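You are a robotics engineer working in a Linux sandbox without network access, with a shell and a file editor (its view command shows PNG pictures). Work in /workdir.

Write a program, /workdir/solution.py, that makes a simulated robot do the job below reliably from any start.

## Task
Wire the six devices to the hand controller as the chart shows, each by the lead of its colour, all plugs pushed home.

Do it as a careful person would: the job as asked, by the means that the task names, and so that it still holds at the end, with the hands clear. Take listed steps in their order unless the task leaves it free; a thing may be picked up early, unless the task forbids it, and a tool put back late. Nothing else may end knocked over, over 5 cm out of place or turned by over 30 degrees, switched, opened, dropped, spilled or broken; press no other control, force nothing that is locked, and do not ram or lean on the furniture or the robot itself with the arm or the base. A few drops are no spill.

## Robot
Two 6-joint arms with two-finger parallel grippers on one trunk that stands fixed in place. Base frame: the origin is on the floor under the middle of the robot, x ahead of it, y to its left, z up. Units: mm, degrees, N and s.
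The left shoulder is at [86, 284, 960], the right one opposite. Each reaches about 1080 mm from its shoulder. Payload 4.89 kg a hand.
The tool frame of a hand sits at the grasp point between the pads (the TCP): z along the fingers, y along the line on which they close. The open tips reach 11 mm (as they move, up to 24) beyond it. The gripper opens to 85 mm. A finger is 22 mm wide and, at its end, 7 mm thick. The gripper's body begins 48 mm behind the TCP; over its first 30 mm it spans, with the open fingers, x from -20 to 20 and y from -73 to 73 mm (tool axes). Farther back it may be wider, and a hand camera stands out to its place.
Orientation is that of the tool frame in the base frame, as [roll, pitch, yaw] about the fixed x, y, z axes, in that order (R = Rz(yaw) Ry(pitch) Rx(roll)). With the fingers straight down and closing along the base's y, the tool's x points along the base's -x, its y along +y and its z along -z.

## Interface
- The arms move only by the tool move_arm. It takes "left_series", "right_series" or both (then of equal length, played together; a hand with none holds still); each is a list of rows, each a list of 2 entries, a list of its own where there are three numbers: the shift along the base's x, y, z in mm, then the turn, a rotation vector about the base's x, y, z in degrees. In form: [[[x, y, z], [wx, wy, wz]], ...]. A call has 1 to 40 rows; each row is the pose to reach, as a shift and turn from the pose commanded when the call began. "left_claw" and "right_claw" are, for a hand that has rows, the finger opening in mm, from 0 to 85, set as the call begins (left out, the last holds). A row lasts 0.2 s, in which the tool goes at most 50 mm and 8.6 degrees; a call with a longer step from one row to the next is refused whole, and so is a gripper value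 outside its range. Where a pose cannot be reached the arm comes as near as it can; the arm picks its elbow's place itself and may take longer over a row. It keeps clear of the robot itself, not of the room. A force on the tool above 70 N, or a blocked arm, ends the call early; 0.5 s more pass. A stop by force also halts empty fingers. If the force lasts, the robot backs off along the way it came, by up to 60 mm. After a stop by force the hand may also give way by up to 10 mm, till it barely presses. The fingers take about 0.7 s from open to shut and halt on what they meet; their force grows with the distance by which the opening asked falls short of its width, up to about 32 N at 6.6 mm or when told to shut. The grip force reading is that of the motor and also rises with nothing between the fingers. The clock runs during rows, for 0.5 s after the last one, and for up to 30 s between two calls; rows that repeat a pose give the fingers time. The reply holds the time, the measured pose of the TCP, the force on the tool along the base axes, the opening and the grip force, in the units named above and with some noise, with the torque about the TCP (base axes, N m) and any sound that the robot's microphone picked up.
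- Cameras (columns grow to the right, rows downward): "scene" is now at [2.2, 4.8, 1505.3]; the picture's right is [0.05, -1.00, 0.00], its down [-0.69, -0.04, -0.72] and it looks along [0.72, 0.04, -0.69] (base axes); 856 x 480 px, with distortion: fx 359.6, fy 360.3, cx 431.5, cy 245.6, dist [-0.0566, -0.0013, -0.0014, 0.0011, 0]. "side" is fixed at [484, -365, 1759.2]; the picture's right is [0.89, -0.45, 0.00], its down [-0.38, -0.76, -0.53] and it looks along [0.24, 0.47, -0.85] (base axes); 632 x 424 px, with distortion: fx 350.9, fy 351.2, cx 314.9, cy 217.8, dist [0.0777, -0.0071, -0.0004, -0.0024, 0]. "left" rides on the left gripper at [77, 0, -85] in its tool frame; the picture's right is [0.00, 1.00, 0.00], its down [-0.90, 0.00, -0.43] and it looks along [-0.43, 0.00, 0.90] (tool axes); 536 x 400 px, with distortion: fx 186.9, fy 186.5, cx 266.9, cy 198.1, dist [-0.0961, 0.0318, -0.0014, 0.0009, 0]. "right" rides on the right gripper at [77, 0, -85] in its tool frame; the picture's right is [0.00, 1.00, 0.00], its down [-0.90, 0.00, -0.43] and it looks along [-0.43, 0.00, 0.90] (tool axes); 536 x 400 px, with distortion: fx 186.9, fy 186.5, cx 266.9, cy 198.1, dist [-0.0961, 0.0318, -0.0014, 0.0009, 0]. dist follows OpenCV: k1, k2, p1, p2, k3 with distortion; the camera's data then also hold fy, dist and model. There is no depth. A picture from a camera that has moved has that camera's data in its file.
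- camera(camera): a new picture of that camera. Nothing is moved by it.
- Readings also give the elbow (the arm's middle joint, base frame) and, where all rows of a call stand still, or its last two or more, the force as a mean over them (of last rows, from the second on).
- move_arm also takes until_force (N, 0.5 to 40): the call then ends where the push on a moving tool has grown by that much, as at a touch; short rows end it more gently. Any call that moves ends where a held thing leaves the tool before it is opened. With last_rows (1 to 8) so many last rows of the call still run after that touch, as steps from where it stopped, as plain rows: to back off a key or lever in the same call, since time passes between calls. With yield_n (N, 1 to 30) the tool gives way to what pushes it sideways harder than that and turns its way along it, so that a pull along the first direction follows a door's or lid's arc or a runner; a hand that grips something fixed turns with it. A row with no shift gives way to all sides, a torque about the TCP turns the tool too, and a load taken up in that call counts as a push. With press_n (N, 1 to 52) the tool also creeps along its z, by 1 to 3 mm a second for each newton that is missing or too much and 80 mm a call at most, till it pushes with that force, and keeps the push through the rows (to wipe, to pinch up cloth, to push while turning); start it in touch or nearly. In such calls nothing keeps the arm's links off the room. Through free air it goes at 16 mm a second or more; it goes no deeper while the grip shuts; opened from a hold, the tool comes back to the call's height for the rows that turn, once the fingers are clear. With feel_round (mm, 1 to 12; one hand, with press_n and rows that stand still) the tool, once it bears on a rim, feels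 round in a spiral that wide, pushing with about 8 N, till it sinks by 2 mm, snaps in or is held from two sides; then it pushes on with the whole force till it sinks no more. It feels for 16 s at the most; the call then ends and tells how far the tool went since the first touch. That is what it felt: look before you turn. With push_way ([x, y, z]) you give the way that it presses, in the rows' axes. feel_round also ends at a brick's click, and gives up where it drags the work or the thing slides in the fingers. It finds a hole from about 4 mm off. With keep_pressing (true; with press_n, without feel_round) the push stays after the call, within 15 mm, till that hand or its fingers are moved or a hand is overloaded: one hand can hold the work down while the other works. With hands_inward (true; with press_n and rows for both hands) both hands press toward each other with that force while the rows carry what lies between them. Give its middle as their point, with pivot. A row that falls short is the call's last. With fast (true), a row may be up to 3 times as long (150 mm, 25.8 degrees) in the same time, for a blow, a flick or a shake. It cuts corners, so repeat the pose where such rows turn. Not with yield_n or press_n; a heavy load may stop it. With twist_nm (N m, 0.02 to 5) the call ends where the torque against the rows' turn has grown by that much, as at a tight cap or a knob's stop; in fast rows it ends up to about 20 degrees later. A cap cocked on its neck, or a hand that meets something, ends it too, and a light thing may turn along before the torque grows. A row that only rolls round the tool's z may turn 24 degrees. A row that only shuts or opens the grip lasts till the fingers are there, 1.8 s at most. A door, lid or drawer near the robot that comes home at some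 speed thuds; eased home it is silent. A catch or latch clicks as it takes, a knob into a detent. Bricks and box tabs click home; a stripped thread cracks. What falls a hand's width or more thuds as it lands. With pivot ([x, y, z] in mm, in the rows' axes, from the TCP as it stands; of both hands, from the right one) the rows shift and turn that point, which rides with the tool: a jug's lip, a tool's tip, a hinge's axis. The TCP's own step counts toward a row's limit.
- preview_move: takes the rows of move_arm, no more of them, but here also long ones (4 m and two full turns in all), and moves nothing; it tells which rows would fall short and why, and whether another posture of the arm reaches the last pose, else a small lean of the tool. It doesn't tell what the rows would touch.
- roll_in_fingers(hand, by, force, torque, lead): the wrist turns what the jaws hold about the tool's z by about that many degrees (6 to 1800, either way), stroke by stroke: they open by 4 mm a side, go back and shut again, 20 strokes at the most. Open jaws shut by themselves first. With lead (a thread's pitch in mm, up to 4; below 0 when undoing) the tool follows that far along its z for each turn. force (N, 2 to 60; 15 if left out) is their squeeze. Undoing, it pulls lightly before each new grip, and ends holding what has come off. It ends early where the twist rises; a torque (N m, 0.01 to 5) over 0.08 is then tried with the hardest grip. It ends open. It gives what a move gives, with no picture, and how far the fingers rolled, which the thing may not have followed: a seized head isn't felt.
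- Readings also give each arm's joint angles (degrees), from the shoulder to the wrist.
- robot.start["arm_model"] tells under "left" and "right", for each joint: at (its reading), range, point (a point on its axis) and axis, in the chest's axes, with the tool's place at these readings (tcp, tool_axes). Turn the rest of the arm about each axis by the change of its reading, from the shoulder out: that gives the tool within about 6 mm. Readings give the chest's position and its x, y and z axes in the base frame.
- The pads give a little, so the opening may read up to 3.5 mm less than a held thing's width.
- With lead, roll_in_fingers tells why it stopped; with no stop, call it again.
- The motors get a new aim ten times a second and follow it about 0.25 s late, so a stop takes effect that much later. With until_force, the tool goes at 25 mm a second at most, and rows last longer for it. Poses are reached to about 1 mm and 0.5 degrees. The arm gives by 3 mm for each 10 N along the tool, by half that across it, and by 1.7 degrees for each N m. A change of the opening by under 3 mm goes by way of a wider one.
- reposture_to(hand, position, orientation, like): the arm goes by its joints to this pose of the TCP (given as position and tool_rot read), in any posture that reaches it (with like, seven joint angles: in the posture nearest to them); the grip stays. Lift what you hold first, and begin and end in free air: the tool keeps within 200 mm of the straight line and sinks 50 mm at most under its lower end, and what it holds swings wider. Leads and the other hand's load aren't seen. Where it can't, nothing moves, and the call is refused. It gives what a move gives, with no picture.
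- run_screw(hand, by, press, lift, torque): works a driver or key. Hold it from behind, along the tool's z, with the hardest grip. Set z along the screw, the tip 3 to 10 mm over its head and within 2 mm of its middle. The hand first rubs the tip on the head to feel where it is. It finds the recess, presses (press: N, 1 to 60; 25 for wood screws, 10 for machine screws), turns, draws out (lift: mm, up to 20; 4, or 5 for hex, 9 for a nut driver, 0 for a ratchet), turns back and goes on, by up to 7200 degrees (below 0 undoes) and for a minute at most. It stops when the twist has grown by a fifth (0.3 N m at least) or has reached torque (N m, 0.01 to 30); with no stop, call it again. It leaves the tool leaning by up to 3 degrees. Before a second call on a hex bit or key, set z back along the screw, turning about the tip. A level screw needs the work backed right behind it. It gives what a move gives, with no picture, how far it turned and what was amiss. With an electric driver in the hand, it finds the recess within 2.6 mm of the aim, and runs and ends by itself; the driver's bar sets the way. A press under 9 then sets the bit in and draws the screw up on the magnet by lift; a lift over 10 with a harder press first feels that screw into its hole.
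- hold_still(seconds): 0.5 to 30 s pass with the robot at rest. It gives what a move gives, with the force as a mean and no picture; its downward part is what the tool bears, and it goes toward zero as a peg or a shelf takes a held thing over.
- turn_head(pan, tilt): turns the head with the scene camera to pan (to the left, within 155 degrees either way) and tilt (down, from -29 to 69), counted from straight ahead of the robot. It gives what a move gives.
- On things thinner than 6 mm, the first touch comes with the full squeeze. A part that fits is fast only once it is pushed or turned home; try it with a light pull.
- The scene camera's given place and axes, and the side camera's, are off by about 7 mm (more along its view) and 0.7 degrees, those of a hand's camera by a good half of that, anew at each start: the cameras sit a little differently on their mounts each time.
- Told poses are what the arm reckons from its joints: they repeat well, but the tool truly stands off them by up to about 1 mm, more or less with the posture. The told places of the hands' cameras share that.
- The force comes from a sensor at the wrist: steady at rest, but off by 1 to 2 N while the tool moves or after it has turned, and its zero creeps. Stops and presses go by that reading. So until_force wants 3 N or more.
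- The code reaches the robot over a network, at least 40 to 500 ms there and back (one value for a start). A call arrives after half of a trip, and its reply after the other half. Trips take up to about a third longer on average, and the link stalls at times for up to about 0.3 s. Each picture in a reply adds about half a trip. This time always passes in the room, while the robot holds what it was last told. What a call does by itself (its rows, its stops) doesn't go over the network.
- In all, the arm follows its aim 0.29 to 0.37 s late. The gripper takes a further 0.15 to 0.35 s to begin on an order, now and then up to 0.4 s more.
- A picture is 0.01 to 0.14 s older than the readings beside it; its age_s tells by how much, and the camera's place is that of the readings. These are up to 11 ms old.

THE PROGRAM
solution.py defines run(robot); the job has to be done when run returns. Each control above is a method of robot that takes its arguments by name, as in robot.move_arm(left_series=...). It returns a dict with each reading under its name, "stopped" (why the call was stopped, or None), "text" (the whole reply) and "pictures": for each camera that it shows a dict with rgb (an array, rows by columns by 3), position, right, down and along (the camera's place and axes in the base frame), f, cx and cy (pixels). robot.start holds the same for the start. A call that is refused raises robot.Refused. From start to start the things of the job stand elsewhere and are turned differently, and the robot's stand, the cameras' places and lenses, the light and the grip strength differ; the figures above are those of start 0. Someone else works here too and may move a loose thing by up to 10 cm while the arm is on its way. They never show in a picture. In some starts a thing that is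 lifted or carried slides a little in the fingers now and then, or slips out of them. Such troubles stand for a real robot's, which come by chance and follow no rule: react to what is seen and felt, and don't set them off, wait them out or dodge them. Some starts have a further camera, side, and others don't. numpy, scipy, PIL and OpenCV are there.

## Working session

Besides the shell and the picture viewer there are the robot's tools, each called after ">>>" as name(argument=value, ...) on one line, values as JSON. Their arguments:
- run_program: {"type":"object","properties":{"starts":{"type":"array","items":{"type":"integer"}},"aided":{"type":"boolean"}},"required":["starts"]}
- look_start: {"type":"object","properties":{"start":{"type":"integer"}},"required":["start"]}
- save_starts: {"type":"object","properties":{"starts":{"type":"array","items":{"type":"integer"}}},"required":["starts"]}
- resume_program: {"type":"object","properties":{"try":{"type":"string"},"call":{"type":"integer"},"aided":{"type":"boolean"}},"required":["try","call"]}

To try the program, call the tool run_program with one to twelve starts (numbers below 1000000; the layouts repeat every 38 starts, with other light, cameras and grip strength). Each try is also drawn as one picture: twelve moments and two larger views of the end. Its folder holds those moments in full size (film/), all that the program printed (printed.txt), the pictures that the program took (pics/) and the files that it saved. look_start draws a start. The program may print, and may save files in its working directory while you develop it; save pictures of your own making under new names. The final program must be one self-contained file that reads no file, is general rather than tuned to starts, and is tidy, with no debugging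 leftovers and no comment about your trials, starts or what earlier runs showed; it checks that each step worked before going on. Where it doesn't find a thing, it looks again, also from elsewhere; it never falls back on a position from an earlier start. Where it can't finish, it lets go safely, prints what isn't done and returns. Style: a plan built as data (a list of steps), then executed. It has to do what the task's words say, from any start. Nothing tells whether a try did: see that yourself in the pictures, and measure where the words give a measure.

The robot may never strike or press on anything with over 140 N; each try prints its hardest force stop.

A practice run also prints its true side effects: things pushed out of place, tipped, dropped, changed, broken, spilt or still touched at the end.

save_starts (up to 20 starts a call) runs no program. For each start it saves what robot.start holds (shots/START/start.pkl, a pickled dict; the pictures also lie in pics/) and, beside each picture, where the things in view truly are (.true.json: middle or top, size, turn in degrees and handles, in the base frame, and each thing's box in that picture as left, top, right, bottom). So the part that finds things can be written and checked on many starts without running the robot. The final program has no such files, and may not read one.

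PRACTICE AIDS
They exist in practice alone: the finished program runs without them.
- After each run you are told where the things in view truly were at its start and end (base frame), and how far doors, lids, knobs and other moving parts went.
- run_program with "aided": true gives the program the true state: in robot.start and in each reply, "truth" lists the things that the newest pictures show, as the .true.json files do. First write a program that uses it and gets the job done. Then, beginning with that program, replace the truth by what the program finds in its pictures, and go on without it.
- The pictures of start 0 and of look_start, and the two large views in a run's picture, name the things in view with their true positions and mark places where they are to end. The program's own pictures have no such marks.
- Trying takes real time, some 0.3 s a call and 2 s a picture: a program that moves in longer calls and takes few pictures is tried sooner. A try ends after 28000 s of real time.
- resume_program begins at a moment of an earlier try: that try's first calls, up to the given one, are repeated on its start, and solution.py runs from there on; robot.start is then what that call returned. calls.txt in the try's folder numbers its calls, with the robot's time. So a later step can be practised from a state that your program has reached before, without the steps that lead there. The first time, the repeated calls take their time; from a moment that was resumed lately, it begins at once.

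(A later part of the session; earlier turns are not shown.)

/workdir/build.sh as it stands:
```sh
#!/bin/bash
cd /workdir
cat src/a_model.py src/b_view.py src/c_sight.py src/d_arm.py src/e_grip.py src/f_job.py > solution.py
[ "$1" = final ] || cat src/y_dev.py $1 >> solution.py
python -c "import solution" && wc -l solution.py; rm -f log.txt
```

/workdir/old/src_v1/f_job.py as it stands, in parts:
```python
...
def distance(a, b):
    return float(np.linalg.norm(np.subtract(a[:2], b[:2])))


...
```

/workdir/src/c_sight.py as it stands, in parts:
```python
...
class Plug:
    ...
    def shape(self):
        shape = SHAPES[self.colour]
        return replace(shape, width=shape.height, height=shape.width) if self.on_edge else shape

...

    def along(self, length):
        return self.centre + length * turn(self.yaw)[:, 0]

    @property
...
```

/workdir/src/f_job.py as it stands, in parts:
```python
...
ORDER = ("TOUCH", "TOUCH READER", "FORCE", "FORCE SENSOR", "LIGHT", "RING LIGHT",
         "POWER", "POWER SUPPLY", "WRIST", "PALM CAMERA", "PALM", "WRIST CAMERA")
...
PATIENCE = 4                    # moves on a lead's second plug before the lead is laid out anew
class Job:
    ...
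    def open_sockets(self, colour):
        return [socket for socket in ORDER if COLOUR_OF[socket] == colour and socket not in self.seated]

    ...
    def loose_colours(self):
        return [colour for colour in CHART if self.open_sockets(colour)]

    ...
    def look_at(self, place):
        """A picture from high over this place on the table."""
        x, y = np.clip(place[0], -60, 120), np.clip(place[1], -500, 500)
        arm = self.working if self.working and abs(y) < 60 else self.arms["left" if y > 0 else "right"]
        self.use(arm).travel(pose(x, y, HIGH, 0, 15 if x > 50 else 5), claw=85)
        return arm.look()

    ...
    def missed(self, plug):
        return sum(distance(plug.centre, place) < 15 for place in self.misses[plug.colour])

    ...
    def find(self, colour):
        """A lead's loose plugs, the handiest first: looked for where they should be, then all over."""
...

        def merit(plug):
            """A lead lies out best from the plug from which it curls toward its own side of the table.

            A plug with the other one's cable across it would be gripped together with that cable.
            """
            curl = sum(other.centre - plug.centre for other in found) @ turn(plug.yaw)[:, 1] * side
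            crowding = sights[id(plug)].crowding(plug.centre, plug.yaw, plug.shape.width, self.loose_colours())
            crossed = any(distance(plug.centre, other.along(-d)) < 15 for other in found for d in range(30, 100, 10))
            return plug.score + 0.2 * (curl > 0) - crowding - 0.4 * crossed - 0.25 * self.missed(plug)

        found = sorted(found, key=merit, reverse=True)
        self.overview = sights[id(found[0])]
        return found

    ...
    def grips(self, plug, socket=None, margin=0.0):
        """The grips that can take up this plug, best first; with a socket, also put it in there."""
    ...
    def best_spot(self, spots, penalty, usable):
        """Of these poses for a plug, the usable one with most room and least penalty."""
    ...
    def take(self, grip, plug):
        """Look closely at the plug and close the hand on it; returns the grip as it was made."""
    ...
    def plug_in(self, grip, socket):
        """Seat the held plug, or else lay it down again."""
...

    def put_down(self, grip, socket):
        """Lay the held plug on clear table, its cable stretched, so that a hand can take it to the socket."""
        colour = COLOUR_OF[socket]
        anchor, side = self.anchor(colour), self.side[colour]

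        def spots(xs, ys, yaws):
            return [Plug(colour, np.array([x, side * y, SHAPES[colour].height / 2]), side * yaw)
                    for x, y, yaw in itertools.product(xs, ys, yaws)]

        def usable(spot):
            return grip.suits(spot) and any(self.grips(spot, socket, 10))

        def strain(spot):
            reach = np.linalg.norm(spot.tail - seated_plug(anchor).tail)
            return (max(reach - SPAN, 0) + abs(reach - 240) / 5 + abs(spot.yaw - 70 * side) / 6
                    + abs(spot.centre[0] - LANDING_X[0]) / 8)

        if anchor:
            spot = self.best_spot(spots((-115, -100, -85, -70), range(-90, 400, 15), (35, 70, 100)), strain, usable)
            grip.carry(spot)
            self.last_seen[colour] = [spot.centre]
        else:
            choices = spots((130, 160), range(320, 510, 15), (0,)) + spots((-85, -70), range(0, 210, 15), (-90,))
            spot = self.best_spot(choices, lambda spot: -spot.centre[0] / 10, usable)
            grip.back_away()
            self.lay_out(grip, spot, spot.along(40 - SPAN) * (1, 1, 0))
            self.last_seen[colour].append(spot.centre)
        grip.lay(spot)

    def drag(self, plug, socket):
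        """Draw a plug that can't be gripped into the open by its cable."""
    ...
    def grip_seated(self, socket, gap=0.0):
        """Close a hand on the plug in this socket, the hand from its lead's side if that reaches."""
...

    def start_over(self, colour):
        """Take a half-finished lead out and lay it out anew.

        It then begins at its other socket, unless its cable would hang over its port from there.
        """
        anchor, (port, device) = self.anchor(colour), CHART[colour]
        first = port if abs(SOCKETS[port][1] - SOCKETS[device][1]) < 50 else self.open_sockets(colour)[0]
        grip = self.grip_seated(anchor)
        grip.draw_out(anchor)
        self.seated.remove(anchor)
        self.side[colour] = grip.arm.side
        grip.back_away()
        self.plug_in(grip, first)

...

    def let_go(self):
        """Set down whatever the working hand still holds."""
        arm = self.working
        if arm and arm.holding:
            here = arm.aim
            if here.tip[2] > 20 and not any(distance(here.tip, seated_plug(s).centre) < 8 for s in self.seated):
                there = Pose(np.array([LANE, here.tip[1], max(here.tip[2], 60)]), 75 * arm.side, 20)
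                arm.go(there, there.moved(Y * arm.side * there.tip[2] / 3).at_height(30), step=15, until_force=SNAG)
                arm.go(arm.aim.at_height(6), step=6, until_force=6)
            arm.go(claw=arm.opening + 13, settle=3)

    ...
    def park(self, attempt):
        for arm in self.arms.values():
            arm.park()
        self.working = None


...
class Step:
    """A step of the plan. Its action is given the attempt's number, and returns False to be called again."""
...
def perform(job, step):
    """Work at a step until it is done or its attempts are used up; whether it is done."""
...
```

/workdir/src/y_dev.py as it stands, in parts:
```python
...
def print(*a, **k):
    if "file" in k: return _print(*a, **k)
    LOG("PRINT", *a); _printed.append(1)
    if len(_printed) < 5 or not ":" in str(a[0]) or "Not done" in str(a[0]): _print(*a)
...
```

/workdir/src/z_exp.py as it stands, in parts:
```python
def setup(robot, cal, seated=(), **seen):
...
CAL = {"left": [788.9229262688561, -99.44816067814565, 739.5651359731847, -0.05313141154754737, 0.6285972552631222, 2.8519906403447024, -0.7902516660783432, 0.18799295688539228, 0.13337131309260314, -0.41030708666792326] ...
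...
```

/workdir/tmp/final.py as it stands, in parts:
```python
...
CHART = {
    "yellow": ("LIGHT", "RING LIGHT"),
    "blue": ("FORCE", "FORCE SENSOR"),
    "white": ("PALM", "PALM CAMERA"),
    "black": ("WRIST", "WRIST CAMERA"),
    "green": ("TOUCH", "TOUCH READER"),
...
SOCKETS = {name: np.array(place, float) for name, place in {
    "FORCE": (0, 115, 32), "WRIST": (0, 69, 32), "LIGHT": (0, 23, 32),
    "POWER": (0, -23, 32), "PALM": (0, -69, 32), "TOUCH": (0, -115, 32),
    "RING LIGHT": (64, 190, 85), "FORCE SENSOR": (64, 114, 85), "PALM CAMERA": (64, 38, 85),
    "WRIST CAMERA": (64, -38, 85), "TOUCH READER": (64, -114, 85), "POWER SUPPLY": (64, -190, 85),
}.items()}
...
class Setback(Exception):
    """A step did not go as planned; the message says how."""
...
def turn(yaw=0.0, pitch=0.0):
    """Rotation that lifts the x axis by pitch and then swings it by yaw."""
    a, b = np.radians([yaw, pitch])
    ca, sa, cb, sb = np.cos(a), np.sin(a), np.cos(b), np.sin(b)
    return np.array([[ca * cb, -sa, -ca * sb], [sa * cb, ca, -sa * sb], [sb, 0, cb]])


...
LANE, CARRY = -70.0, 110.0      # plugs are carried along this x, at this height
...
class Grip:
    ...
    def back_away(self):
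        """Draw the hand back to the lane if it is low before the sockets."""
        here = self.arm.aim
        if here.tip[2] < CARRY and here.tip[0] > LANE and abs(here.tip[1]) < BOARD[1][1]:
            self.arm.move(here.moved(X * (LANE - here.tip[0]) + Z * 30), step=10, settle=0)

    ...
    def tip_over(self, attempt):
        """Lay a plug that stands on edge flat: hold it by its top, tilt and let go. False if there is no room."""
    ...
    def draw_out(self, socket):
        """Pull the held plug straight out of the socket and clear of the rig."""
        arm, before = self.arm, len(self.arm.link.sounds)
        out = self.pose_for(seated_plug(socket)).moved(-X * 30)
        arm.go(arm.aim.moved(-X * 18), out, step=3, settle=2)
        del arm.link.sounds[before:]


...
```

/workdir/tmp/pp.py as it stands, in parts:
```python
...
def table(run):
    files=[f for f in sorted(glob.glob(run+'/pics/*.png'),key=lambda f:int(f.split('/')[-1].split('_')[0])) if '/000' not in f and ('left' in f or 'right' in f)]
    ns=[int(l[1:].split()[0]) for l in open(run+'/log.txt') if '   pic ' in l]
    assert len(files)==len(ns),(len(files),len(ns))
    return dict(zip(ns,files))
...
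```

```bash
cd /workdir && cat src/d_arm.py src/e_grip.py src/y_dev.py src/z_base.py
```

```text
# ---------------------------------------------------------------- the arms

FINGER_REACH = 23.5             # from the TCP to the tips of nearly shut fingers
FINGERS_DOWN = np.diag([-1.0, 1.0, -1.0])
CAMERA_BODY = ((38, 100), (-22, 22), (-115, -70))
HIGH = 175.0                    # fingertips at this height pass over the rig


@dataclass(frozen=True)
class Pose:
    """A hand's pose: the point between its fingertips, its heading, its forward lean and its tilt to the right."""
    tip: np.ndarray
    yaw: float = 0.0
    lean: float = 0.0
    tilt: float = 0.0

    @property
    def angles(self):
        return np.array([self.yaw, self.lean, self.tilt])

    @property
    def axes(self):
        return Rotation.from_euler("ZXY", (self.yaw, self.tilt, -self.lean), degrees=True).as_matrix() @ FINGERS_DOWN

    @property
    def tcp(self):
        return self.tip - FINGER_REACH * self.axes[:, 2]

    def moved(self, shift):
        return replace(self, tip=self.tip + shift)

    def at_height(self, z):
        return self.moved(Z * (z - self.tip[2]))

    def toward(self, other, share):
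        return Pose(self.tip + share * (other.tip - self.tip), *(self.angles + share * (other.angles - self.angles)))

    def rig_gap(self, opening):
        """The least distance between the hand and the rig."""
        return rig_distance(hand_points(round(opening)) @ self.axes.T + self.tcp).min()


def pose(x, y, z, yaw=0.0, lean=0.0):
    return Pose(np.array([x, y, z], float), yaw, lean)


@functools.lru_cache
def hand_points(opening):
    """Points all over the gripper and its camera, in the tool's frame."""
    return np.vstack([np.linspace(a, b, 5) for part in gripper_parts(opening) + [corners(CAMERA_BODY)]
                      for a, b in itertools.combinations(part, 2)])


class Link:
    """The robot's controls, with a record of the plugs' sounds: a snap going home, a pop coming out."""

    def __init__(self, robot):
        self.robot, self.sounds = robot, []

    def call(self, control, **arguments):
        try:
            reply = getattr(self.robot, control)(**arguments)
        except self.robot.Refused as refusal:
            raise Setback(f"{control} was refused: {refusal}") from refusal
        for line in re.findall(r"^heard.*", reply["text"], re.MULTILINE):
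            self.sounds += re.findall(r"snap|pop", line)
        return reply

    def picture(self, camera):
        return self.call("camera", camera=camera)["pictures"][camera]


class Arm:
    """One arm, moved through poses in the rig's frame."""

    def __init__(self, link, name):
        self.link, self.name, self.side = link, name, SIDE[name]
        self.frame = Frame(Z * TABLE_HEIGHT, 0.0)
        self.mount = np.zeros(6)
        self.reply = link.robot.start
        self.shoulder = np.add(self.reply["arm_model"][name]["point"][0], self.reply["chest position"])
        self.commanded = self.measured()

    def measured(self):
        """The TCP's place and the tool's axes in the base frame."""
        rot = Rotation.from_euler("xyz", self.reply[self.name + "_tool_rot"], degrees=True)
        return np.array(self.reply[self.name + "_position"], float), rot.as_matrix()

    def as_pose(self, place, axes):
        axes = self.frame.axes.T @ axes
        yaw, tilt, back = Rotation.from_matrix(axes @ FINGERS_DOWN).as_euler("ZXY", degrees=True)
        return Pose(self.frame.from_base(place) + FINGER_REACH * axes[:, 2], yaw, -back, tilt)

    @property
    def aim(self):
        return self.as_pose(*self.commanded)

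    @property
    def pose(self):
        return self.as_pose(*self.measured())

    @property
    def force(self):
        return self.frame.axes.T @ self.reply[self.name + "_contact_force"]

    @property
    def opening(self):
        return self.reply[self.name + "_gripper_width"]

    @property
    def holding(self):
        return self.reply[self.name + "_finger_force"] > 10 and self.opening > 2

    def reserve(self, target):
        """How much farther the arm could stretch and the hand could turn at this pose; negative beyond that."""
        axes = self.frame.axes @ target.axes
        wrist = self.frame.to_base(target.tcp) - 242 * axes[:, 2] - self.shoulder
        swing = np.degrees(np.arctan2(wrist[1], wrist[0]) + self.side * np.arcsin(min(134 / np.hypot(*wrist[:2]), 1)))
        ahead, across = turn(swing).T[:2]
        link = np.cross(axes[:, 2], across)
        end = wrist - 100 * link / np.linalg.norm(link)
        turned = max(abs(target.yaw), abs(target.yaw + self.frame.yaw - swing))
        return 817 - np.hypot(end @ ahead, end[2]), 160 - turned

    def can_take(self, target, opening, margin=0.0):
        """Whether the arm reaches this pose, with the hand clear of the rig."""
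        stretch, turning = self.reserve(target)
        return stretch > 12 + margin and turning > margin and target.rig_gap(opening) > 2 + margin

    def nearest(self, target):
        """The pose, drawn toward the shoulder as far as needed to reach it if it is above all sockets."""
        inward = (self.frame.from_base(self.shoulder) - target.tip) * (1, 1, 0)
        while target.tip[2] > 100 and self.reserve(target)[0] < 8:
            target = target.moved(4 * inward / np.linalg.norm(inward))
        return target

    def go(self, *targets, claw=None, step=40.0, settle=1, slack=25.0, **options):
        """Move through the targets in straight lines; returns why it was stopped, if it was.

        Rows count from the robot's own aim, which touches shift. So wherever the hand has come
        to rest, its measured pose is taken as that aim.
        """
        path, last = [], self.aim
        for target in targets:
            swing = abs(target.angles - last.angles).sum()
            count = int(max(np.linalg.norm(target.tip - last.tip) / step, swing / 7.0)) + 1
            path += [self.nearest(last.toward(target, k / count)) for k in range(1, count + 1)]
            last = target
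        path += [self.nearest(last)] * settle
        if claw is not None:
            options[self.name + "_claw"] = float(claw)
        for first in range(0, len(path), 24):
            place, axes = self.commanded
            aims = [(self.frame.to_base(p.tcp), self.frame.axes @ p.axes) for p in path[first:first + 24]]
            rows = [[(p - place).tolist(), Rotation.from_matrix(r @ axes.T).as_rotvec(degrees=True).tolist()]
                    for p, r in aims]
            self.reply = self.link.call("move_arm", **{self.name + "_series": rows}, **options)
            if self.reply["stopped"]:
                self.commanded = self.measured()
                return self.reply["stopped"]
            self.commanded = aims[-1]
            short = np.linalg.norm(self.measured()[0] - self.commanded[0])
            if short > 15:
                self.commanded = self.measured()
            if short > slack:
                return "it fell short of its aim"
        if settle > 1:
            self.commanded = self.measured()
        return None

    def move(self, *targets, **options):
        """Like go, for moves through free air."""
        stopped = self.go(*targets, **options)
        if stopped:
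            raise Setback(f"the {self.name} hand was stopped: {stopped}")

    def travel(self, target, claw=None):
        """Take the empty hand up, over everything and down to the target."""
        here = self.aim
        if here.tip[2] < HIGH - 1:
            self.move(here.at_height(HIGH), settle=0)
        self.move(target.at_height(max(target.tip[2], HIGH)), target, claw=claw, settle=2)

    def park(self):
        place = self.frame.from_base((520, 390 * self.side, 1110))
        self.travel(Pose(place, -self.frame.yaw), claw=85)

    def picture(self):
        return self.link.picture(self.name)

    def look(self):
        return Sight(View(self.picture(), self.frame, self.mount), self.pose, self.opening)


# ---------------------------------------------------------------- handling a plug

LANE, CARRY = -70.0, 110.0      # plugs are carried along this x, at this height
HANG = 450.0                    # from this height a lead hangs free,
PEAK = 610.0                    # and from this one it slips out of another lead's loop
LANDING_X = (-85, -60, -100)    # a hanging lead is laid out along one of these lines,
SPAN = 275.0                    # its plugs this far apart
HOVER = 65.0                    # fingertip height for the close look at a plug
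SNAG = 7.0                      # a pull that means a cable is caught; a seated plug stands more
PUSH = 17.0                     # sends a plug home
ROCKING = (3, 6, 9, 0, -3, -6)  # changes of lean that free a plug wedged in its socket


def seated_plug(socket, gap=0.0):
    return Plug(COLOUR_OF[socket], SOCKETS[socket] - X * (BODY / 2 + gap), 0.0)


@dataclass(frozen=True)
class Grip:
    """How a hand holds a plug: by its sides, leaning from its tail or, reversed, from its tip."""
    arm: Arm
    lean: float
    reverse: bool = False
    clearance: float = 1.5      # of the fingertips over the plug's underside
    on_edge: bool = False       # the plug stood on its narrow side

    def pose_for(self, plug):
        rise = self.clearance + 11 * abs(np.sin(np.radians(self.lean))) - plug.shape.height / 2
        tip = plug.centre + turn(plug.yaw) @ (-1, 0, rise)
        return Pose(tip, wrap(plug.yaw + 180 * self.reverse), self.lean)

    def suits(self, plug, margin=0.0):
        return self.arm.can_take(self.pose_for(plug), plug.shape.width + 14, margin)

    def holds(self, colour):
        shape = SHAPES[colour]
        return self.arm.holding and self.arm.opening > (shape.height if self.on_edge else shape.width) - 2.5

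    def examine(self, plug):
        """The plug's exact pose from a close picture, and that picture."""
        self.arm.travel(self.pose_for(plug).at_height(HOVER), claw=plug.shape.width + 14)
        sight = self.arm.look()
        fits = Patch(sight, plug.colour, plug.centre).readings(plug) + sight.plugs(plug.colour, around=plug.centre)
        fits = [replace(fit, score=fit.score + 0.15 * fit.is_like(plug)) for fit in fits]
        fits = [fit.flat() for fit in distinct(fits) if fit.score > 0.5]
        if not fits:
            raise Setback(f"the {plug.colour} plug is not where it was seen")
        return min(fits, key=lambda fit: distance(fit.centre, plug.centre)), sight

    def close_on(self, plug):
        """Come down on the plug from over it and shut the fingers; returns the grip as it was made."""
        arm, hold = self.arm, self.pose_for(plug)
        arm.move(hold.at_height(arm.aim.tip[2]), hold.moved(Z * 25), step=25, settle=2)
        if arm.go(hold, step=4, settle=2, until_force=7) and arm.pose.tip[2] > hold.tip[2] + 1.5:
            raise Blocked(f"something is in the way of the fingers at the {plug.colour} plug")
        arm.go(claw=plug.shape.width + 2.5, settle=3)
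        if arm.opening > plug.shape.width + 3.6:
            raise Setback(f"something is between the fingers and the {plug.colour} plug")
        arm.go(claw=0, settle=3)
        for on_edge, width in ((False, plug.shape.width), (True, plug.shape.height)):
            if abs(arm.opening - width) < 1.0:
                return replace(self, on_edge=on_edge, clearance=self.clearance + arm.pose.tip[2] - hold.tip[2])
        raise Setback(f"the grip on the {plug.colour} plug reads {arm.opening:.1f} mm")

    def take_along(self, plug, *targets, **options):
        """Move through free air with the plug, and make sure that it is still held."""
        self.arm.move(*targets, **options)
        if not self.holds(plug.colour):
            raise Setback(f"the {plug.colour} plug slipped out")

    def carry(self, plug):
        """Lift the held plug and take it round the rig's front to over this pose."""
        here, there = self.arm.aim, self.pose_for(plug)
        if here.tip[2] < CARRY - 5:
            inward = Y * np.clip(there.tip[1] - here.tip[1], -25, 25) * (here.tip[0] < LANE + 30)
            self.take_along(plug, here.moved(Z * 15), here.moved(inward).at_height(CARRY), step=10,
                            settle=0, until_force=SNAG)
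        route = []
        if here.tip[0] > LANE + 30:
            route.append(replace(here.toward(there, 0.4), tip=np.array([LANE, here.tip[1], CARRY])))
        if there.tip[0] > LANE:
            route.append(replace(there, tip=np.array([LANE, there.tip[1], CARRY])))
        self.take_along(plug, *route, there.at_height(CARRY), step=25)

    def back_away(self):
        """Draw the hand back to the lane if it is low before the sockets."""
        here = self.arm.aim
        if here.tip[2] < CARRY and here.tip[0] > LANE and abs(here.tip[1]) < BOARD[1][1]:
            self.arm.move(here.moved(X * (LANE - here.tip[0]) + Z * 30), step=10, settle=0)

    def hoist(self, goal, landing):
        """Lift the whole lead clear, then lay it out from the landing toward the held plug's goal."""
        here = self.arm.aim
        x, y, _ = goal.centre - landing
        yaw = 90 * round(np.degrees(np.arctan2(y, x)) / 90)

        def over(spread, height):
            return self.pose_for(replace(goal, centre=landing + turn(yaw) @ (spread, 0, height), yaw=yaw))

        top = replace(here, tip=np.array([min(here.tip[0], 60), here.tip[1], HANG]))
        if here.tip[0] < LANE + 30:
            top = top.moved(Y * (landing[1] - here.tip[1]) / 2)
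        peak = replace(top.at_height(PEAK), lean=35)
        front = replace(top.toward(over(0, HANG), 0.5), tip=np.array([LANE, top.tip[1], (HANG + PEAK) / 2]))
        self.take_along(goal, here.moved(Z * 60), top, step=20, settle=0, slack=80, until_force=SNAG)
        self.take_along(goal, peak, step=15, settle=3, slack=80)
        self.take_along(goal, front, over(30, HANG), step=20, settle=3)
        self.take_along(goal, over(30, 370), over(100, 290), over(190, 180), step=15)

    def lay(self, plug):
        """Come down from over this pose until the held plug lies there, and let go."""
        hold = self.pose_for(plug)
        self.arm.move(hold.at_height(CARRY), hold.moved(Z * 20), step=25, settle=2)
        self.arm.go(hold.moved(Z * 0.5), step=4, until_force=6)
        self.release()

    def tip_over(self, attempt):
        """Lay a plug that stands on edge flat: hold it by its top, tilt and let go. False if there is no room."""
        arm = self.arm
        high = arm.aim.at_height(14)
        tilted = [replace(high, tilt=tilt) for tilt in (50, -50) if arm.can_take(replace(high, tilt=tilt), 25)]
        if not tilted:
            return False
        low = sorted(tilted, key=lambda low: -low.rig_gap(25))[attempt % len(tilted)]
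        arm.go(claw=arm.opening + 8, settle=3)
        arm.move(high, step=3)
        arm.go(claw=0, settle=3)
        arm.move(high.moved(Z * 25), low.moved(Z * 25), step=15, settle=2)
        arm.go(low, step=2, until_force=4)
        arm.go(arm.aim.moved(Z * 2), claw=arm.opening + 6, settle=4)
        away = arm.aim.moved(-25 * low.axes[:, 2] * (1, 1, 0.3))
        arm.move(away, step=5, settle=0)
        arm.move(away.at_height(80), replace(away.at_height(110), tilt=0))
        return True

    def release(self):
        arm = self.arm
        arm.go(claw=arm.opening + 13, settle=3)
        arm.go(arm.aim.moved(-30 * arm.aim.axes[:, 2]), step=15, settle=0)

    def insert(self, socket, swerve=0.0):
        """Take the held plug to the socket, push it home and let go.

        With swerve it comes down that far to the left, and so sweeps aside a cable in the way.
        """
        arm, plug = self.arm, seated_plug(socket)
        home = self.pose_for(plug)
        gap = X * (plug.shape.tip + 7)
        self.carry(replace(plug, centre=plug.centre - gap + (-4, swerve, 0)))
        self.take_along(plug, home.moved((-4, swerve, 15) - gap), home.moved(-gap - X * 4), step=15, settle=2)
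        self.take_along(plug, home.moved(-gap), step=4, settle=2)
        before = len(arm.link.sounds)
        if not any("snap" in arm.link.sounds[before:] for _ in self.pushes(socket)) or not self.is_fast():
            self.draw_out(socket)
            raise Setback(f"the plug did not go home in {socket}")
        self.release()

    def pushes(self, socket):
        """One push after another for as long as more are asked for: straight, feeling for the hole, rocking."""
        arm, plug, mouth = self.arm, seated_plug(socket), SOCKETS[socket] + X * 3
        home = self.pose_for(plug)
        press = dict(settle=3, press_n=PUSH, push_way=(arm.frame.axes @ X).tolist())
        yield arm.go(home.moved(X * 12), step=2, until_force=PUSH)
        entered = arm.pose.tip[0] > home.tip[0] - plug.shape.tip + 5
        for feel in (False, True) if entered else (True,):
            if feel:
                yield arm.go(feel_round=5, **press)
            for change in ROCKING:
                here, lean = arm.aim, self.lean + change
                rocked = Pose(mouth + turn(-here.yaw, lean - here.lean) @ (here.tip - mouth), 0, lean)
                if self.holds(plug.colour) and arm.can_take(rocked, arm.opening, -2):
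                    yield arm.go(rocked, **press)

    def is_fast(self):
        """Whether the held plug stands a light pull; it is pushed home again afterwards."""
        arm, before = self.arm, len(self.arm.link.sounds)
        arm.go(settle=3)
        rest, place = arm.force[0], arm.aim
        arm.go(place.moved(-X * 2.5), settle=3)
        fast = arm.force[0] - rest > 1.5 and "pop" not in arm.link.sounds[before:]
        arm.go(place.moved(X * 8), step=2, until_force=12)
        return fast and arm.pose.tip[0] > place.tip[0] - 1.5

    def draw_out(self, socket):
        """Pull the held plug straight out of the socket and clear of the rig."""
        arm, before = self.arm, len(self.arm.link.sounds)
        out = self.pose_for(seated_plug(socket)).moved(-X * 30)
        arm.go(arm.aim.moved(-X * 18), out, step=3, settle=2)
        del arm.link.sounds[before:]


# ---- development logging (not part of the final program)
import pickle as _pk, traceback as _tb
_log = open("log.txt", "w")
_state = dict(n=0, clock=0, data=[])
def LOG(*a):
    print(f"[{_state['n']:03d} {_state['clock']:.0f}]", *a, file=_log, flush=True)
def _f(v):
    if isinstance(v, Plug): return f"<{v.colour} {np.round(v.centre,1).tolist()} y{v.yaw:.0f} s{v.score:.2f}>"
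    if isinstance(v, Pose): return f"<{np.round(v.tip,1).tolist()} y{v.yaw:.0f} l{v.lean:.0f}{' t%.0f' % v.tilt if abs(v.tilt) > 2 else ''}>"
    if isinstance(v, Grip): return f"<{v.arm.name} l{v.lean} c{v.clearance:.1f}{' rev' if v.reverse else ''}{' EDGE' if v.on_edge else ''}>"
    if isinstance(v, np.ndarray): return str(np.round(v, 1).tolist())
    if isinstance(v, (list, tuple)): return "[" + ", ".join(_f(x) for x in v[:4]) + "]"
    if isinstance(v, (Sight, Job)) or callable(v): return ""
    return str(v)
def _wrap(cls, name, quiet=False):
    fn = getattr(cls, name)
    def w(*a, **k):
        if not quiet: LOG(">", name, *[_f(x) for x in a])
        try: r = fn(*a, **k)
        except Setback as e:
            if not getattr(e, "logged", 0): LOG("!!", name, e); e.logged = 1
            raise
        if r is not None: LOG("<", name, _f(r))
        if name == "measure_rig":
            arm = a[0].arms[a[1]]; LOG("CAL", arm.name, [float(x) for x in (*arm.frame.origin, arm.frame.yaw, *arm.mount)])
        return r
    setattr(cls, name, w)
for _n in "measure_rig find let_go put_down drag start_over grip_seated".split(): _wrap(Job, _n)
for _n in "best_spot advance".split(): _wrap(Job, _n, True)
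for _n in "examine close_on lay insert hoist draw_out tip_over".split(): _wrap(Grip, _n)
_wrap(Grip, "is_fast", True)
_pg = plug_gap
def plug_gap(view, socket):
    g = _pg(view, socket); LOG("   gap", socket, g); return g
_go = Arm.go
def _go2(self, *t, **k):
    n = len(self.link.sounds); r = _go(self, *t, **k)
    heard = [l for l in self.reply["text"].splitlines() if l.startswith("heard")]
    if r or heard or self.link.sounds[n:] or self.pose.tip[2] < 100 and (k.get("step", 40) < 10 or "claw" in k or k.get("settle") == 3):
        LOG("   go", self.name[0], _f(self.pose), "F", _f(self.force), "w", self.opening, {a: b for a, b in k.items() if a in ("claw", "until_force", "feel_round", "press_n")}, (r or "").split("): ")[-1][:24], *heard)
    if r and "short" in r: LOG(self.reply["text"])
    return r
Arm.go = _go2
def _pic2(self):
    reply = self.link.call("camera", camera=self.name)
    LOG("   pic", self.name, _f(self.pose), "w", self.opening)
    T = []
    for t in reply.get("truth") or []:
        if "plug" in t["name"]:
            c = t["name"].split()[0]; yaw = t["yaw"] + 90 - self.frame.yaw
            p = self.frame.from_base(t["centre"]) + turn(yaw)[:, 0] * (10 - SHAPES[c].tip) / 2
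            T.append((c, p, wrap(yaw)))
            if np.linalg.norm(p[:2] - self.pose.tip[:2]) < 30: LOG("      true", c, _f(p), round(wrap(yaw), 1))
    _state["data"].append((_state["n"], self.name, (self.pose.tip, self.pose.yaw, self.pose.lean), self.opening, T))
    return reply["pictures"][self.name]
Arm.picture = _pic2
class _Spy:
    def __init__(s, r): s._r = r
    def __getattr__(s, n):
        v = getattr(s._r, n)
        if n in ("start", "Refused"): return v
        def w(*a, **k):
            r = v(*a, **k); _state["n"] += 1
            if isinstance(r, dict): _state["clock"] = r.get("clock", _state["clock"])
            return r
        return w
_fill = Job.fill
class _Cap(Exception): pass
_CAP = [1800]
def _fill2(self, socket, attempt):
    todo = any(o not in self.seated for o in ORDER[:ORDER.index(socket)+1] if COLOUR_OF[o] == COLOUR_OF[socket])
    if todo and _state["clock"] > _CAP[0]:
        print("CAP; open:", [s for s in SOCKETS if s not in self.seated]); self.park(0); raise _Cap
    if todo: LOG("== fill", socket, attempt)
    try: return _fill(self, socket, attempt)
    finally:
        if todo and (attempt > 0 or socket not in self.seated): LOG("scene"); self.link.picture("scene")
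Job.fill = _fill2
_print = print
_printed = []
def print(*a, **k):
    if "file" in k: return _print(*a, **k)
    LOG("PRINT", *a); _printed.append(1)
    if len(_printed) < 5 or not ":" in str(a[0]) or "Not done" in str(a[0]): _print(*a)
_run = run
def run(robot):
    robot = _Spy(robot)
    try: _run(robot)
    except _Cap: pass
    except Exception:
        LOG(_tb.format_exc()); print(_tb.format_exc()[-600:])
    robot.camera(camera="scene")
    _pk.dump(_state["data"], open("data.pkl", "wb"))
    print("clock", _state["clock"], "calls", _state["n"])

def setup(robot, cal, seated=(), **seen):
    job = Job(robot)
    for h, v in cal.items():
        a = job.arms[h]; a.frame = Frame(np.array(v[:3]), v[3]); a.mount = np.array(v[4:])
    job.seated = set(seated)
    for c in CHART: job.side[c] = 1 if c in ("blue", "green", "white") else -1
    job.last_seen = {c: [np.array([*p, 0.])] for c, p in seen.items()}
    job.working = min(job.arms.values(), key=lambda a: a.pose.tip[2])
    return job
def show(a, tag):
    print(tag, _f(a.pose), "F", _f(a.force), "w", a.opening, (a.reply["stopped"] or "")[:60])
```

```bash
cd /workdir && cat tmp/lg.sh tmp/pp.py tmp/cal.py; cat src/z_base.py; ls runs | tail -30; tmp/lg.sh 029_start142 90 135 v | cut -c1-220
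```

```text
#!/bin/bash
# lg.sh RUN FROM TO [v]
if [ -n "$4" ]; then awk -F'[][ ]' -v a=$2 -v b=$3 '$2>=a && $2<=b' runs/$1/log.txt | cut -c1-190
else awk -F'[][ ]' -v a=$2 -v b=$3 '$2>=a && $2<=b' runs/$1/log.txt | grep -v "   go \|> find\|> close_on\|PRINT\| scene" | cut -c1-170; fi
"""pp.py RUN n1 n2 ... : montage of the hand pictures whose log call numbers are given"""
import sys,glob,re
sys.path.insert(0,'/workdir/tmp')
import cv2, numpy as np
def table(run):
    files=[f for f in sorted(glob.glob(run+'/pics/*.png'),key=lambda f:int(f.split('/')[-1].split('_')[0])) if '/000' not in f and ('left' in f or 'right' in f)]
    ns=[int(l[1:].split()[0]) for l in open(run+'/log.txt') if '   pic ' in l]
    assert len(files)==len(ns),(len(files),len(ns))
    return dict(zip(ns,files))
if __name__=='__main__':
    run='runs/'+sys.argv[1]; T=table(run); ims=[]
    for n in sys.argv[2:]:
        im=cv2.imread(T[int(n)])[:330]; im=np.clip(im*1.25,0,255).astype(np.uint8); cv2.putText(im,n,(5,15),0,.5,(0,255,255),1); ims.append(im)
    cols=3 if len(ims)>4 else 2; n=len(ims); ims+=[ims[0]*0]*cols
    out=np.vstack([np.hstack(ims[i:i+cols]) for i in range(0,n,cols)])
    if cols==2: out=cv2.resize(out,None,fx=1.4,fy=1.4,interpolation=cv2.INTER_CUBIC)
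    cv2.imwrite('tmp/a.png',out)
import sys
print("CAL = {"+", ".join('"%s": %s'%(l.split()[3],l.split(' ',4)[4].strip()) for l in open(f'/workdir/runs/{sys.argv[1]}/log.txt') if ' CAL ' in l)+"}")

def setup(robot, cal, seated=(), **seen):
    job = Job(robot)
    for h, v in cal.items():
        a = job.arms[h]; a.frame = Frame(np.array(v[:3]), v[3]); a.mount = np.array(v[4:])
    job.seated = set(seated)
    for c in CHART: job.side[c] = 1 if c in ("blue", "green", "white") else -1
    job.last_seen = {c: [np.array([*p, 0.])] for c, p in seen.items()}
    job.working = min(job.arms.values(), key=lambda a: a.pose.tip[2])
    return job
def show(a, tag):
    print(tag, _f(a.pose), "F", _f(a.force), "w", a.opening, (a.reply["stopped"] or "")[:60])
026_start94
026_start95
026_start96
026_start98
026_start99
027_start101
027_start103
027_start104
027_start105
027_start106
027_start107
027_start109
027_start110
027_start111
027_start113
027_start93
027_start97
028_start104
029_start114
029_start115
029_start116
029_start118
029_start119
029_start121
029_start122
029_start123
029_start125
029_start126
029_start127
029_start142
[090 191]    go r <[47.8, -113.9, 85.0] y-0 l20> F [-3.7, -0.9, 1.3] w 11.9 {} 
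[091 193]    go r <[47.8, -113.9, 84.8] y-0 l21> F [5.4, -0.0, -0.7] w 11.9 {} 
[092 195]    go r <[47.8, -113.9, 85.2] y-0 l20> F [-1.0, 0.4, -0.5] w 11.9 {'until_force': 12} the force on the tool ch
[092 195] < is_fast True
[093 197]    go r <[47.8, -113.9, 85.2] y-0 l20> F [0.3, 0.7, -0.6] w 24.9 {'claw': 24.9} 
[094 198] == fill FORCE 0
[094 198] > find  blue
[098 206]    pic left <[79.3, 300.7, 174.7] y-0 l15> w 85.3
[098 206]       true blue [96.4, 302.2, 9.9] 12.0
[098 206] < find [<blue [96.7, 302.8, 7.0] y13 s0.92>, <blue [44.0, 294.3, 7.0] y20 s0.80>]
[098 206] > examine <left l20 c1.5> <blue [44.0, 294.3, 7.0] y20 s0.80>
[099 209]    go l <[43.5, 294.7, 65.6] y20 l20> F [0.4, 0.1, -0.2] w 29.6 {'claw': 30} 
[100 209]    pic left <[43.5, 294.7, 65.6] y20 l20> w 29.6
[100 209]       true blue [44.5, 293.9, 6.9] 20.0
[100 209] < examine [<blue [42.8, 294.2, 7.0] y20 s0.98>, ]
[100 209] > close_on <left l20 c1.5> <blue [42.8, 294.2, 7.0] y20 s0.98>
[102 214]    go l <[42.0, 294.0, 5.6] y20 l20> F [-0.0, 0.4, 0.2] w 29.6 {'until_force': 7} 
[103 216]    go l <[42.0, 293.9, 5.6] y20 l20> F [-0.1, -0.1, 0.0] w 18.3 {'claw': 18.5} 
[104 218]    go l <[42.0, 293.9, 5.6] y20 l20> F [-0.1, -0.1, 0.3] w 15.9 {'claw': 0} 
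[104 218] < close_on <left l20 c1.8>
[104 218] > hoist <left l20 c1.8> <blue [-15.0, 115.0, 32.0] y0 s0.00> [-85.0, 390.0, 0.0]
[109 252] > insert <left l20 c1.8> FORCE 0
[112 260]    go l <[-35.9, 115.4, 30.7] y0 l20> F [0.0, -0.1, 0.1] w 15.9 {} 
[113 263]    go l <[-16.3, 114.5, 30.6] y0 l20> F [-1.5, -0.0, -0.2] w 15.9 {'until_force': 17.0} the force on the tool ch heard: snap
[114 265]    go l <[-16.3, 114.5, 30.6] y0 l20> F [-0.9, 0.2, -0.8] w 15.9 {} 
[115 266]    go l <[-16.3, 114.5, 30.5] y0 l20> F [5.5, -1.1, -1.4] w 15.9 {} 
[116 268]    go l <[-16.3, 114.5, 30.7] y0 l20> F [-0.4, 0.1, -0.5] w 15.9 {'until_force': 12} the force on the tool ch
[116 268] < is_fast True
[117 270]    go l <[-16.3, 114.5, 30.7] y0 l20> F [-0.0, 0.5, -0.3] w 28.7 {'claw': 28.9} 
[118 271] == fill FORCE SENSOR 0
[118 271] > find  blue
[121 275]    pic left <[-59.6, 390.2, 174.7] y-0 l5> w 84.7
[123 279]    pic left <[-40.1, 299.4, 175.0] y-0 l5> w 84.7
[125 282]    pic left <[-40.1, 479.9, 175.4] y-0 l5> w 84.7
[125 282]       true white [-41.9, 496.7, 4.9] 38.0
[127 285]    pic left <[109.6, 400.3, 174.9] y0 l15> w 84.7
[129 288]    pic left <[-39.5, 0.0, 174.7] y0 l5> w 84.7
[132 296]    pic right <[-40.1, -300.3, 175.4] y-0 l5> w 85.3
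[132 296] < find []
[132 296] > start_over  blue
[132 296] > grip_seated  FORCE
[134 304] > close_on <left l20 c1.5> <blue [-15.0, 115.0, 32.0] y0 s0.00>
```

```bash
cd /workdir && python tmp/pp.py 029_start142 98 100 123 129
```

```text
(no output)
```

View /workdir/tmp/a.png

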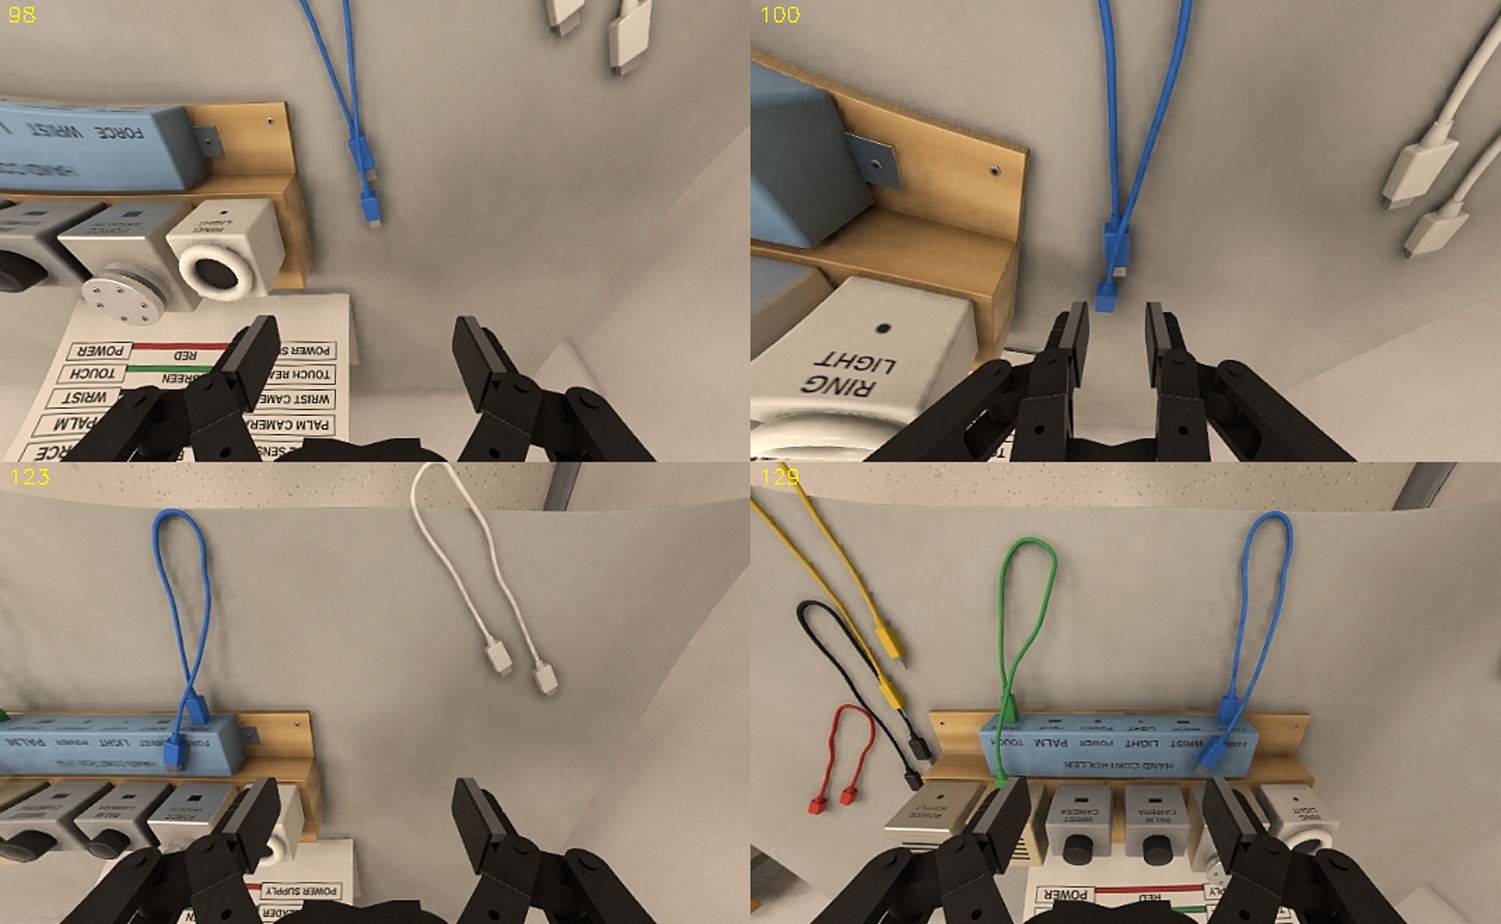

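```bash
cd /workdir && cp -r src old/src_v6 && python - <<'EOF'
import re
p='src/c_sight.py'; s=open(p).read()
s=s.replace('''    def along(self, length):
        return self.centre + length * turn(self.yaw)[:, 0]
''','''    def is_under(self, plugs):
        """Whether the cable of one of these plugs runs over this one, and would be gripped with it."""
        return any(distance(self.centre, other.along(-d)) < 15 for other in plugs for d in range(30, 100, 10))

    def along(self, length):
        return self.centre + length * turn(self.yaw)[:, 0]
''')
open(p,'w').write(s)
p='src/f_job.py'; s=open(p).read()
old=s[s.index('        def merit(plug):'):s.index('        found = sorted(found, key=merit')]
new='''        def merit(plug):
            """A lead lies out best from the plug from which it curls toward its own side of the table."""
            curl = sum(other.centre - plug.centre for other in found) @ turn(plug.yaw)[:, 1] * side
            crowding = sights[id(plug)].crowding(plug.centre, plug.yaw, plug.shape.width, self.loose_colours())
            return plug.score + 0.2 * (curl > 0) - crowding - 0.4 * plug.is_under(found) - 0.25 * self.missed(plug)

'''
s=s.replace(old,new)
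s=s.replace('''    def put_down(self, grip, socket):
        """Lay the held plug on clear table, its cable stretched, so that a hand can take it to the socket."""
''','''    def put_down(self, grip, socket, doubled=False):
        """Lay the held plug on clear table, its cable stretched, so that a hand can take it to the socket.

        A lead that may be held doubled is laid before the rig, where its other plug is in reach too.
        """
''')
s=s.replace('''            choices = spots((130, 160), range(320, 510, 15), (0,)) + spots((-85, -70), range(0, 210, 15), (-90,))
            spot = self.best_spot(choices, lambda spot: -spot.centre[0] / 10, usable)
''','''            beside = [] if doubled else spots((130, 160), range(320, 510, 15), (0,))
            before = spots((-85, -70), range(0, 240, 15), (-90,))
            spot = self.best_spot(beside + before, lambda spot: -spot.centre[0] / 10, usable)
''')
old=s[s.index('    def start_over(self, colour):'):s.index('    def let_go(self):')]
new='''    def start_over(self, colour, lost):
        """Take a half-finished lead out and lay it out anew.

        It then begins at its other socket, unless its cable would hang over its port from there.
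        If its loose plug is lost and stays so, that may lie over the seated one: then it is laid down.
        """
        anchor, (port, device) = self.anchor(colour), CHART[colour]
        first = port if abs(SOCKETS[port][1] - SOCKETS[device][1]) < 50 else self.open_sockets(colour)[0]
        grip = self.grip_seated(anchor)
        grip.draw_out(anchor)
        self.seated.remove(anchor)
        self.side[colour] = grip.arm.side
        grip.back_away()
        if lost and self.layings[colour] > 1:
            return self.put_down(grip, self.open_sockets(colour)[0], doubled=True)
        return self.plug_in(grip, first)

    def advance(self, colour):
        """Make the next move toward having this lead in its sockets."""
        socket, anchor = self.open_sockets(colour)[0], self.anchor(colour)
        self.moves[colour] += 1
        if anchor and self.moves[colour] > PATIENCE:
            return self.start_over(colour, lost=False)
        plugs = self.find(colour)
        untried = [plug for plug in plugs if self.missed(plug) < 2]
        for goal, plug in itertools.product((socket, None), untried):
            for grip in self.grips(plug, goal):
                grip, doubled = self.take(grip, plug), plug.is_under(plugs)
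                if grip.on_edge and grip.tip_over(self.moves[colour]):
                    return self.misses[colour].append(plug.centre)
                if goal and not (grip.on_edge or doubled):
                    return self.plug_in(grip, socket)
                return self.put_down(grip, socket, doubled)
        for plug in sorted(plugs, key=lambda plug: (self.missed(plug), plug.centre[0])):
            self.misses[colour].append(plug.centre)
            return self.drag(plug, socket if abs(plug.yaw) < 135 else None)
        if not anchor:
            raise Setback(f"no {colour} plug is seen")
        return self.start_over(colour, lost=True)

'''
s=s.replace(old,new)
open(p,'w').write(s)
EOF
cat src/z_exp.py; python tmp/cal.py 029_start142; grep -n "^ *9[2-6]\b\|^ *11[7-9]\b" runs/029_start142/calls.txt | cut -c1-200
```

```text
def setup(robot, cal, seated=(), **seen):
    job = Job(robot)
    for h, v in cal.items():
        a = job.arms[h]; a.frame = Frame(np.array(v[:3]), v[3]); a.mount = np.array(v[4:])
    job.seated = set(seated)
    for c in CHART: job.side[c] = 1 if c in ("blue", "green", "white") else -1
    job.last_seen = {c: [np.array([*p, 0.])] for c, p in seen.items()}
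    job.working = min(job.arms.values(), key=lambda a: a.pose.tip[2])
    return job
def show(a, tag):
    print(tag, _f(a.pose), "F", _f(a.force), "w", a.opening, (a.reply["stopped"] or "")[:60])
CAL = {"left": [788.9229262688561, -99.44816067814565, 739.5651359731847, -0.05313141154754737, 0.6285972552631222, 2.8519906403447024, -0.7902516660783432, 0.18799295688539228, 0.13337131309260314, -0.41030708666792326], "right": [789.325339003536, -100.7529696115296, 741.3419258333481, -0.12170099191888192, 3.9479115881480786, 1.581344532263625, -0.768747446719967, -0.2986020384160676, -0.010016836075964234, 0.01964796720213807]}
def _run(robot):
    job = setup(robot, CAL, ORDER[:2])
    arm = job.arms["left"]; job.working = arm
    g = Grip(arm, 20, clearance=1.4)
    ta = Grip.take_along
    def along(self, plug, *targets, **k):
        ta(self, plug, *targets, **k); LOG("scene", _f(arm.pose)); robot.camera(camera="scene"); arm.picture()
    Grip.take_along = along
    job.plug_in(g, "FORCE")
    job.park(0)
CAL = {"left": [788.9172463565487, -99.4281068914252, 740.103189279479, -0.04144001859378433, 3.2571008226332214, 1.187811318525025, -4.9997579535802945, -0.7143567093630193, 0.49926824548991966, -0.19130975423825322], "right": [787.6179958016629, -99.88087401133409, 740.0728258770679, 0.003512815564019679, 0.7576357950654524, -0.4490534804788958, -8.824582742822974, -0.1354525635648002, -0.009651182971778114, -0.13758936975293845]}
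92:92 194.8 s move_arm
93:93 196.6 s move_arm
94:94 197.8 s move_arm
95:95 199.0 s move_arm
96:96 202.6 s move_arm
117:117 269.8 s move_arm
118:118 271.0 s move_arm
119:119 272.3 s move_arm
```

```bash
cd /workdir && (cat src/z_base.py; python tmp/cal.py 029_start142; cat <<'EOF'
def _run(robot):
    late = robot.start["clock"] > 250
    job = setup(robot, CAL, ORDER[:3] if late else ORDER[:2], blue=(-75, 390) if late else (65, 300))
    if late: job.layings["blue"] = 2
    for s in ORDER[2:4]:
        perform(job, Step(s, functools.partial(job.fill, s), 6))
    job.park(0)
    print(job.seated)
EOF
) > src/z_exp.py && ./build.sh && python tmp/mock.py 0.08 0 10 | tail -5 && ./build.sh src/z_exp.py
```

```text
1451 solution.py
ok 10 of 10
1472 solution.py
```

>>> resume_program(try="029_start142", call=118, aided=true)

```text
start 142: the program ran to its end; ended at 316 s after 24 calls; force stops 0; side effects: hc blue lead a is still touched; picture: runs/030_start142/film.png
truly, at the start (base frame, mm): yellow lead middle [629.0, -375.0, 742.0]; yellow plug middle [713.0, -341.0, 746.0], turned -81.0 degrees; yellow plug middle [772.0, -366.0, 746.0], turned -81.0 degrees; blue lead middle [747.0, 238.0, 745.0]; blue plug middle [827.0, 186.0, 747.0], turned -109.0 degrees; blue plug middle [885.0, 215.0, 747.0], turned -111.0 degrees; white lead middle [644.0, 299.0, 742.0]; white plug middle [724.0, 336.0, 745.0], turned -52.0 degrees; white plug middle [747.0, 397.0, 745.0], turned -52.0 degrees; black lead middle [762.0, -398.0, 742.0]; black plug middle [845.0, -364.0, 745.0], turned -87.0 degrees; black plug middle [902.0, -396.0, 745.0], turned -87.0 degrees; green lead middle [816.0, 233.0, 742.0]; green plug middle [901.0, 268.0, 746.0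], turned -54.0 degrees; green plug middle [924.0, 327.0, 746.0], turned -57.0 degrees; red lead middle [854.0, -478.0, 742.0]
truly, at the end (base frame, mm): yellow lead middle [629.0, -375.0, 742.0]; yellow plug middle [713.0, -341.0, 746.0], turned -81.0 degrees; yellow plug middle [772.0, -366.0, 746.0], turned -81.0 degrees; blue lead middle [647.0, 30.0, 783.0]; blue plug middle [723.0, 16.0, 802.0], turned -90.0 degrees; blue plug middle [783.0, 0.0, 806.0], turned -103.0 degrees; white lead middle [644.0, 299.0, 742.0]; white plug middle [724.0, 336.0, 745.0], turned -52.0 degrees; white plug middle [747.0, 397.0, 745.0], turned -52.0 degrees; black lead middle [762.0, -398.0, 742.0]; black plug middle [845.0, -364.0, 745.0], turned -87.0 degrees; black plug middle [902.0, -396.0, 745.0], turned -87.0 degrees; green lead middle [703.0, -195.0, 774.0]; green plug middle [777.0, -215.0, 772.0], turned -90.0 degrees; green plug middle [841.0, -214.0, 825.0], turned -90.0 degrees; red lead middle [854.0, -478.0, 742.0]
   ~~~~~~~~~~~~~^^^^^^^^^^^^^^^^^^^^^^^^^^^^^^^^^^^^^^^^^^^^^^^^^^
  File "solution.py", line 1376, in w
    try: r = fn(*a, **k)
             ~~^^^^^^^^^
  File "solution.py", line 1170, in put_down
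    spot = self.best_spot(beside + before, lambda spot: -spot.centre[0] / 10, usable)
  File "solution.py", line 1376, in w
    try: r = fn(*a, **k)
             ~~^^^^^^^^^
  File "solution.py", line 1086, in best_spot
    room = self.overview.room([other for other in self.loose_colours() if other != colour])
           ^^^^^^^^^^^^^^^^^^
AttributeError: 'NoneType' object has no attribute 'room'

clock 315.9 calls 24
```

```bash
cd /workdir && python - <<'EOF'
p='src/f_job.py'; s=open(p).read()
old=s[s.index('    def start_over(self, colour, lost):'):s.index('    def advance(self, colour):')]
new='''    def start_over(self, colour, lost):
        """Take a half-finished lead out and lay it out anew.

        It then begins at its other socket, unless its cable would hang over its port from there.
        A loose plug that is lost time and again may ride on the seated one: then the lead is laid down.
        """
        anchor, (port, device) = self.anchor(colour), CHART[colour]
        first = port if abs(SOCKETS[port][1] - SOCKETS[device][1]) < 50 else self.open_sockets(colour)[0]
        doubled = lost and self.layings[colour] > 1
        if doubled:
            self.overview = self.look_at((LANE, 200 * self.side[colour]))
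        grip = self.grip_seated(anchor)
        grip.draw_out(anchor)
        self.seated.remove(anchor)
        self.side[colour] = grip.arm.side
        grip.back_away()
        return self.put_down(grip, first, doubled) if doubled else self.plug_in(grip, first)

'''
s=s.replace(old,new)
open(p,'w').write(s)
EOF
./build.sh src/z_exp.py
```

```text
1473 solution.py
```

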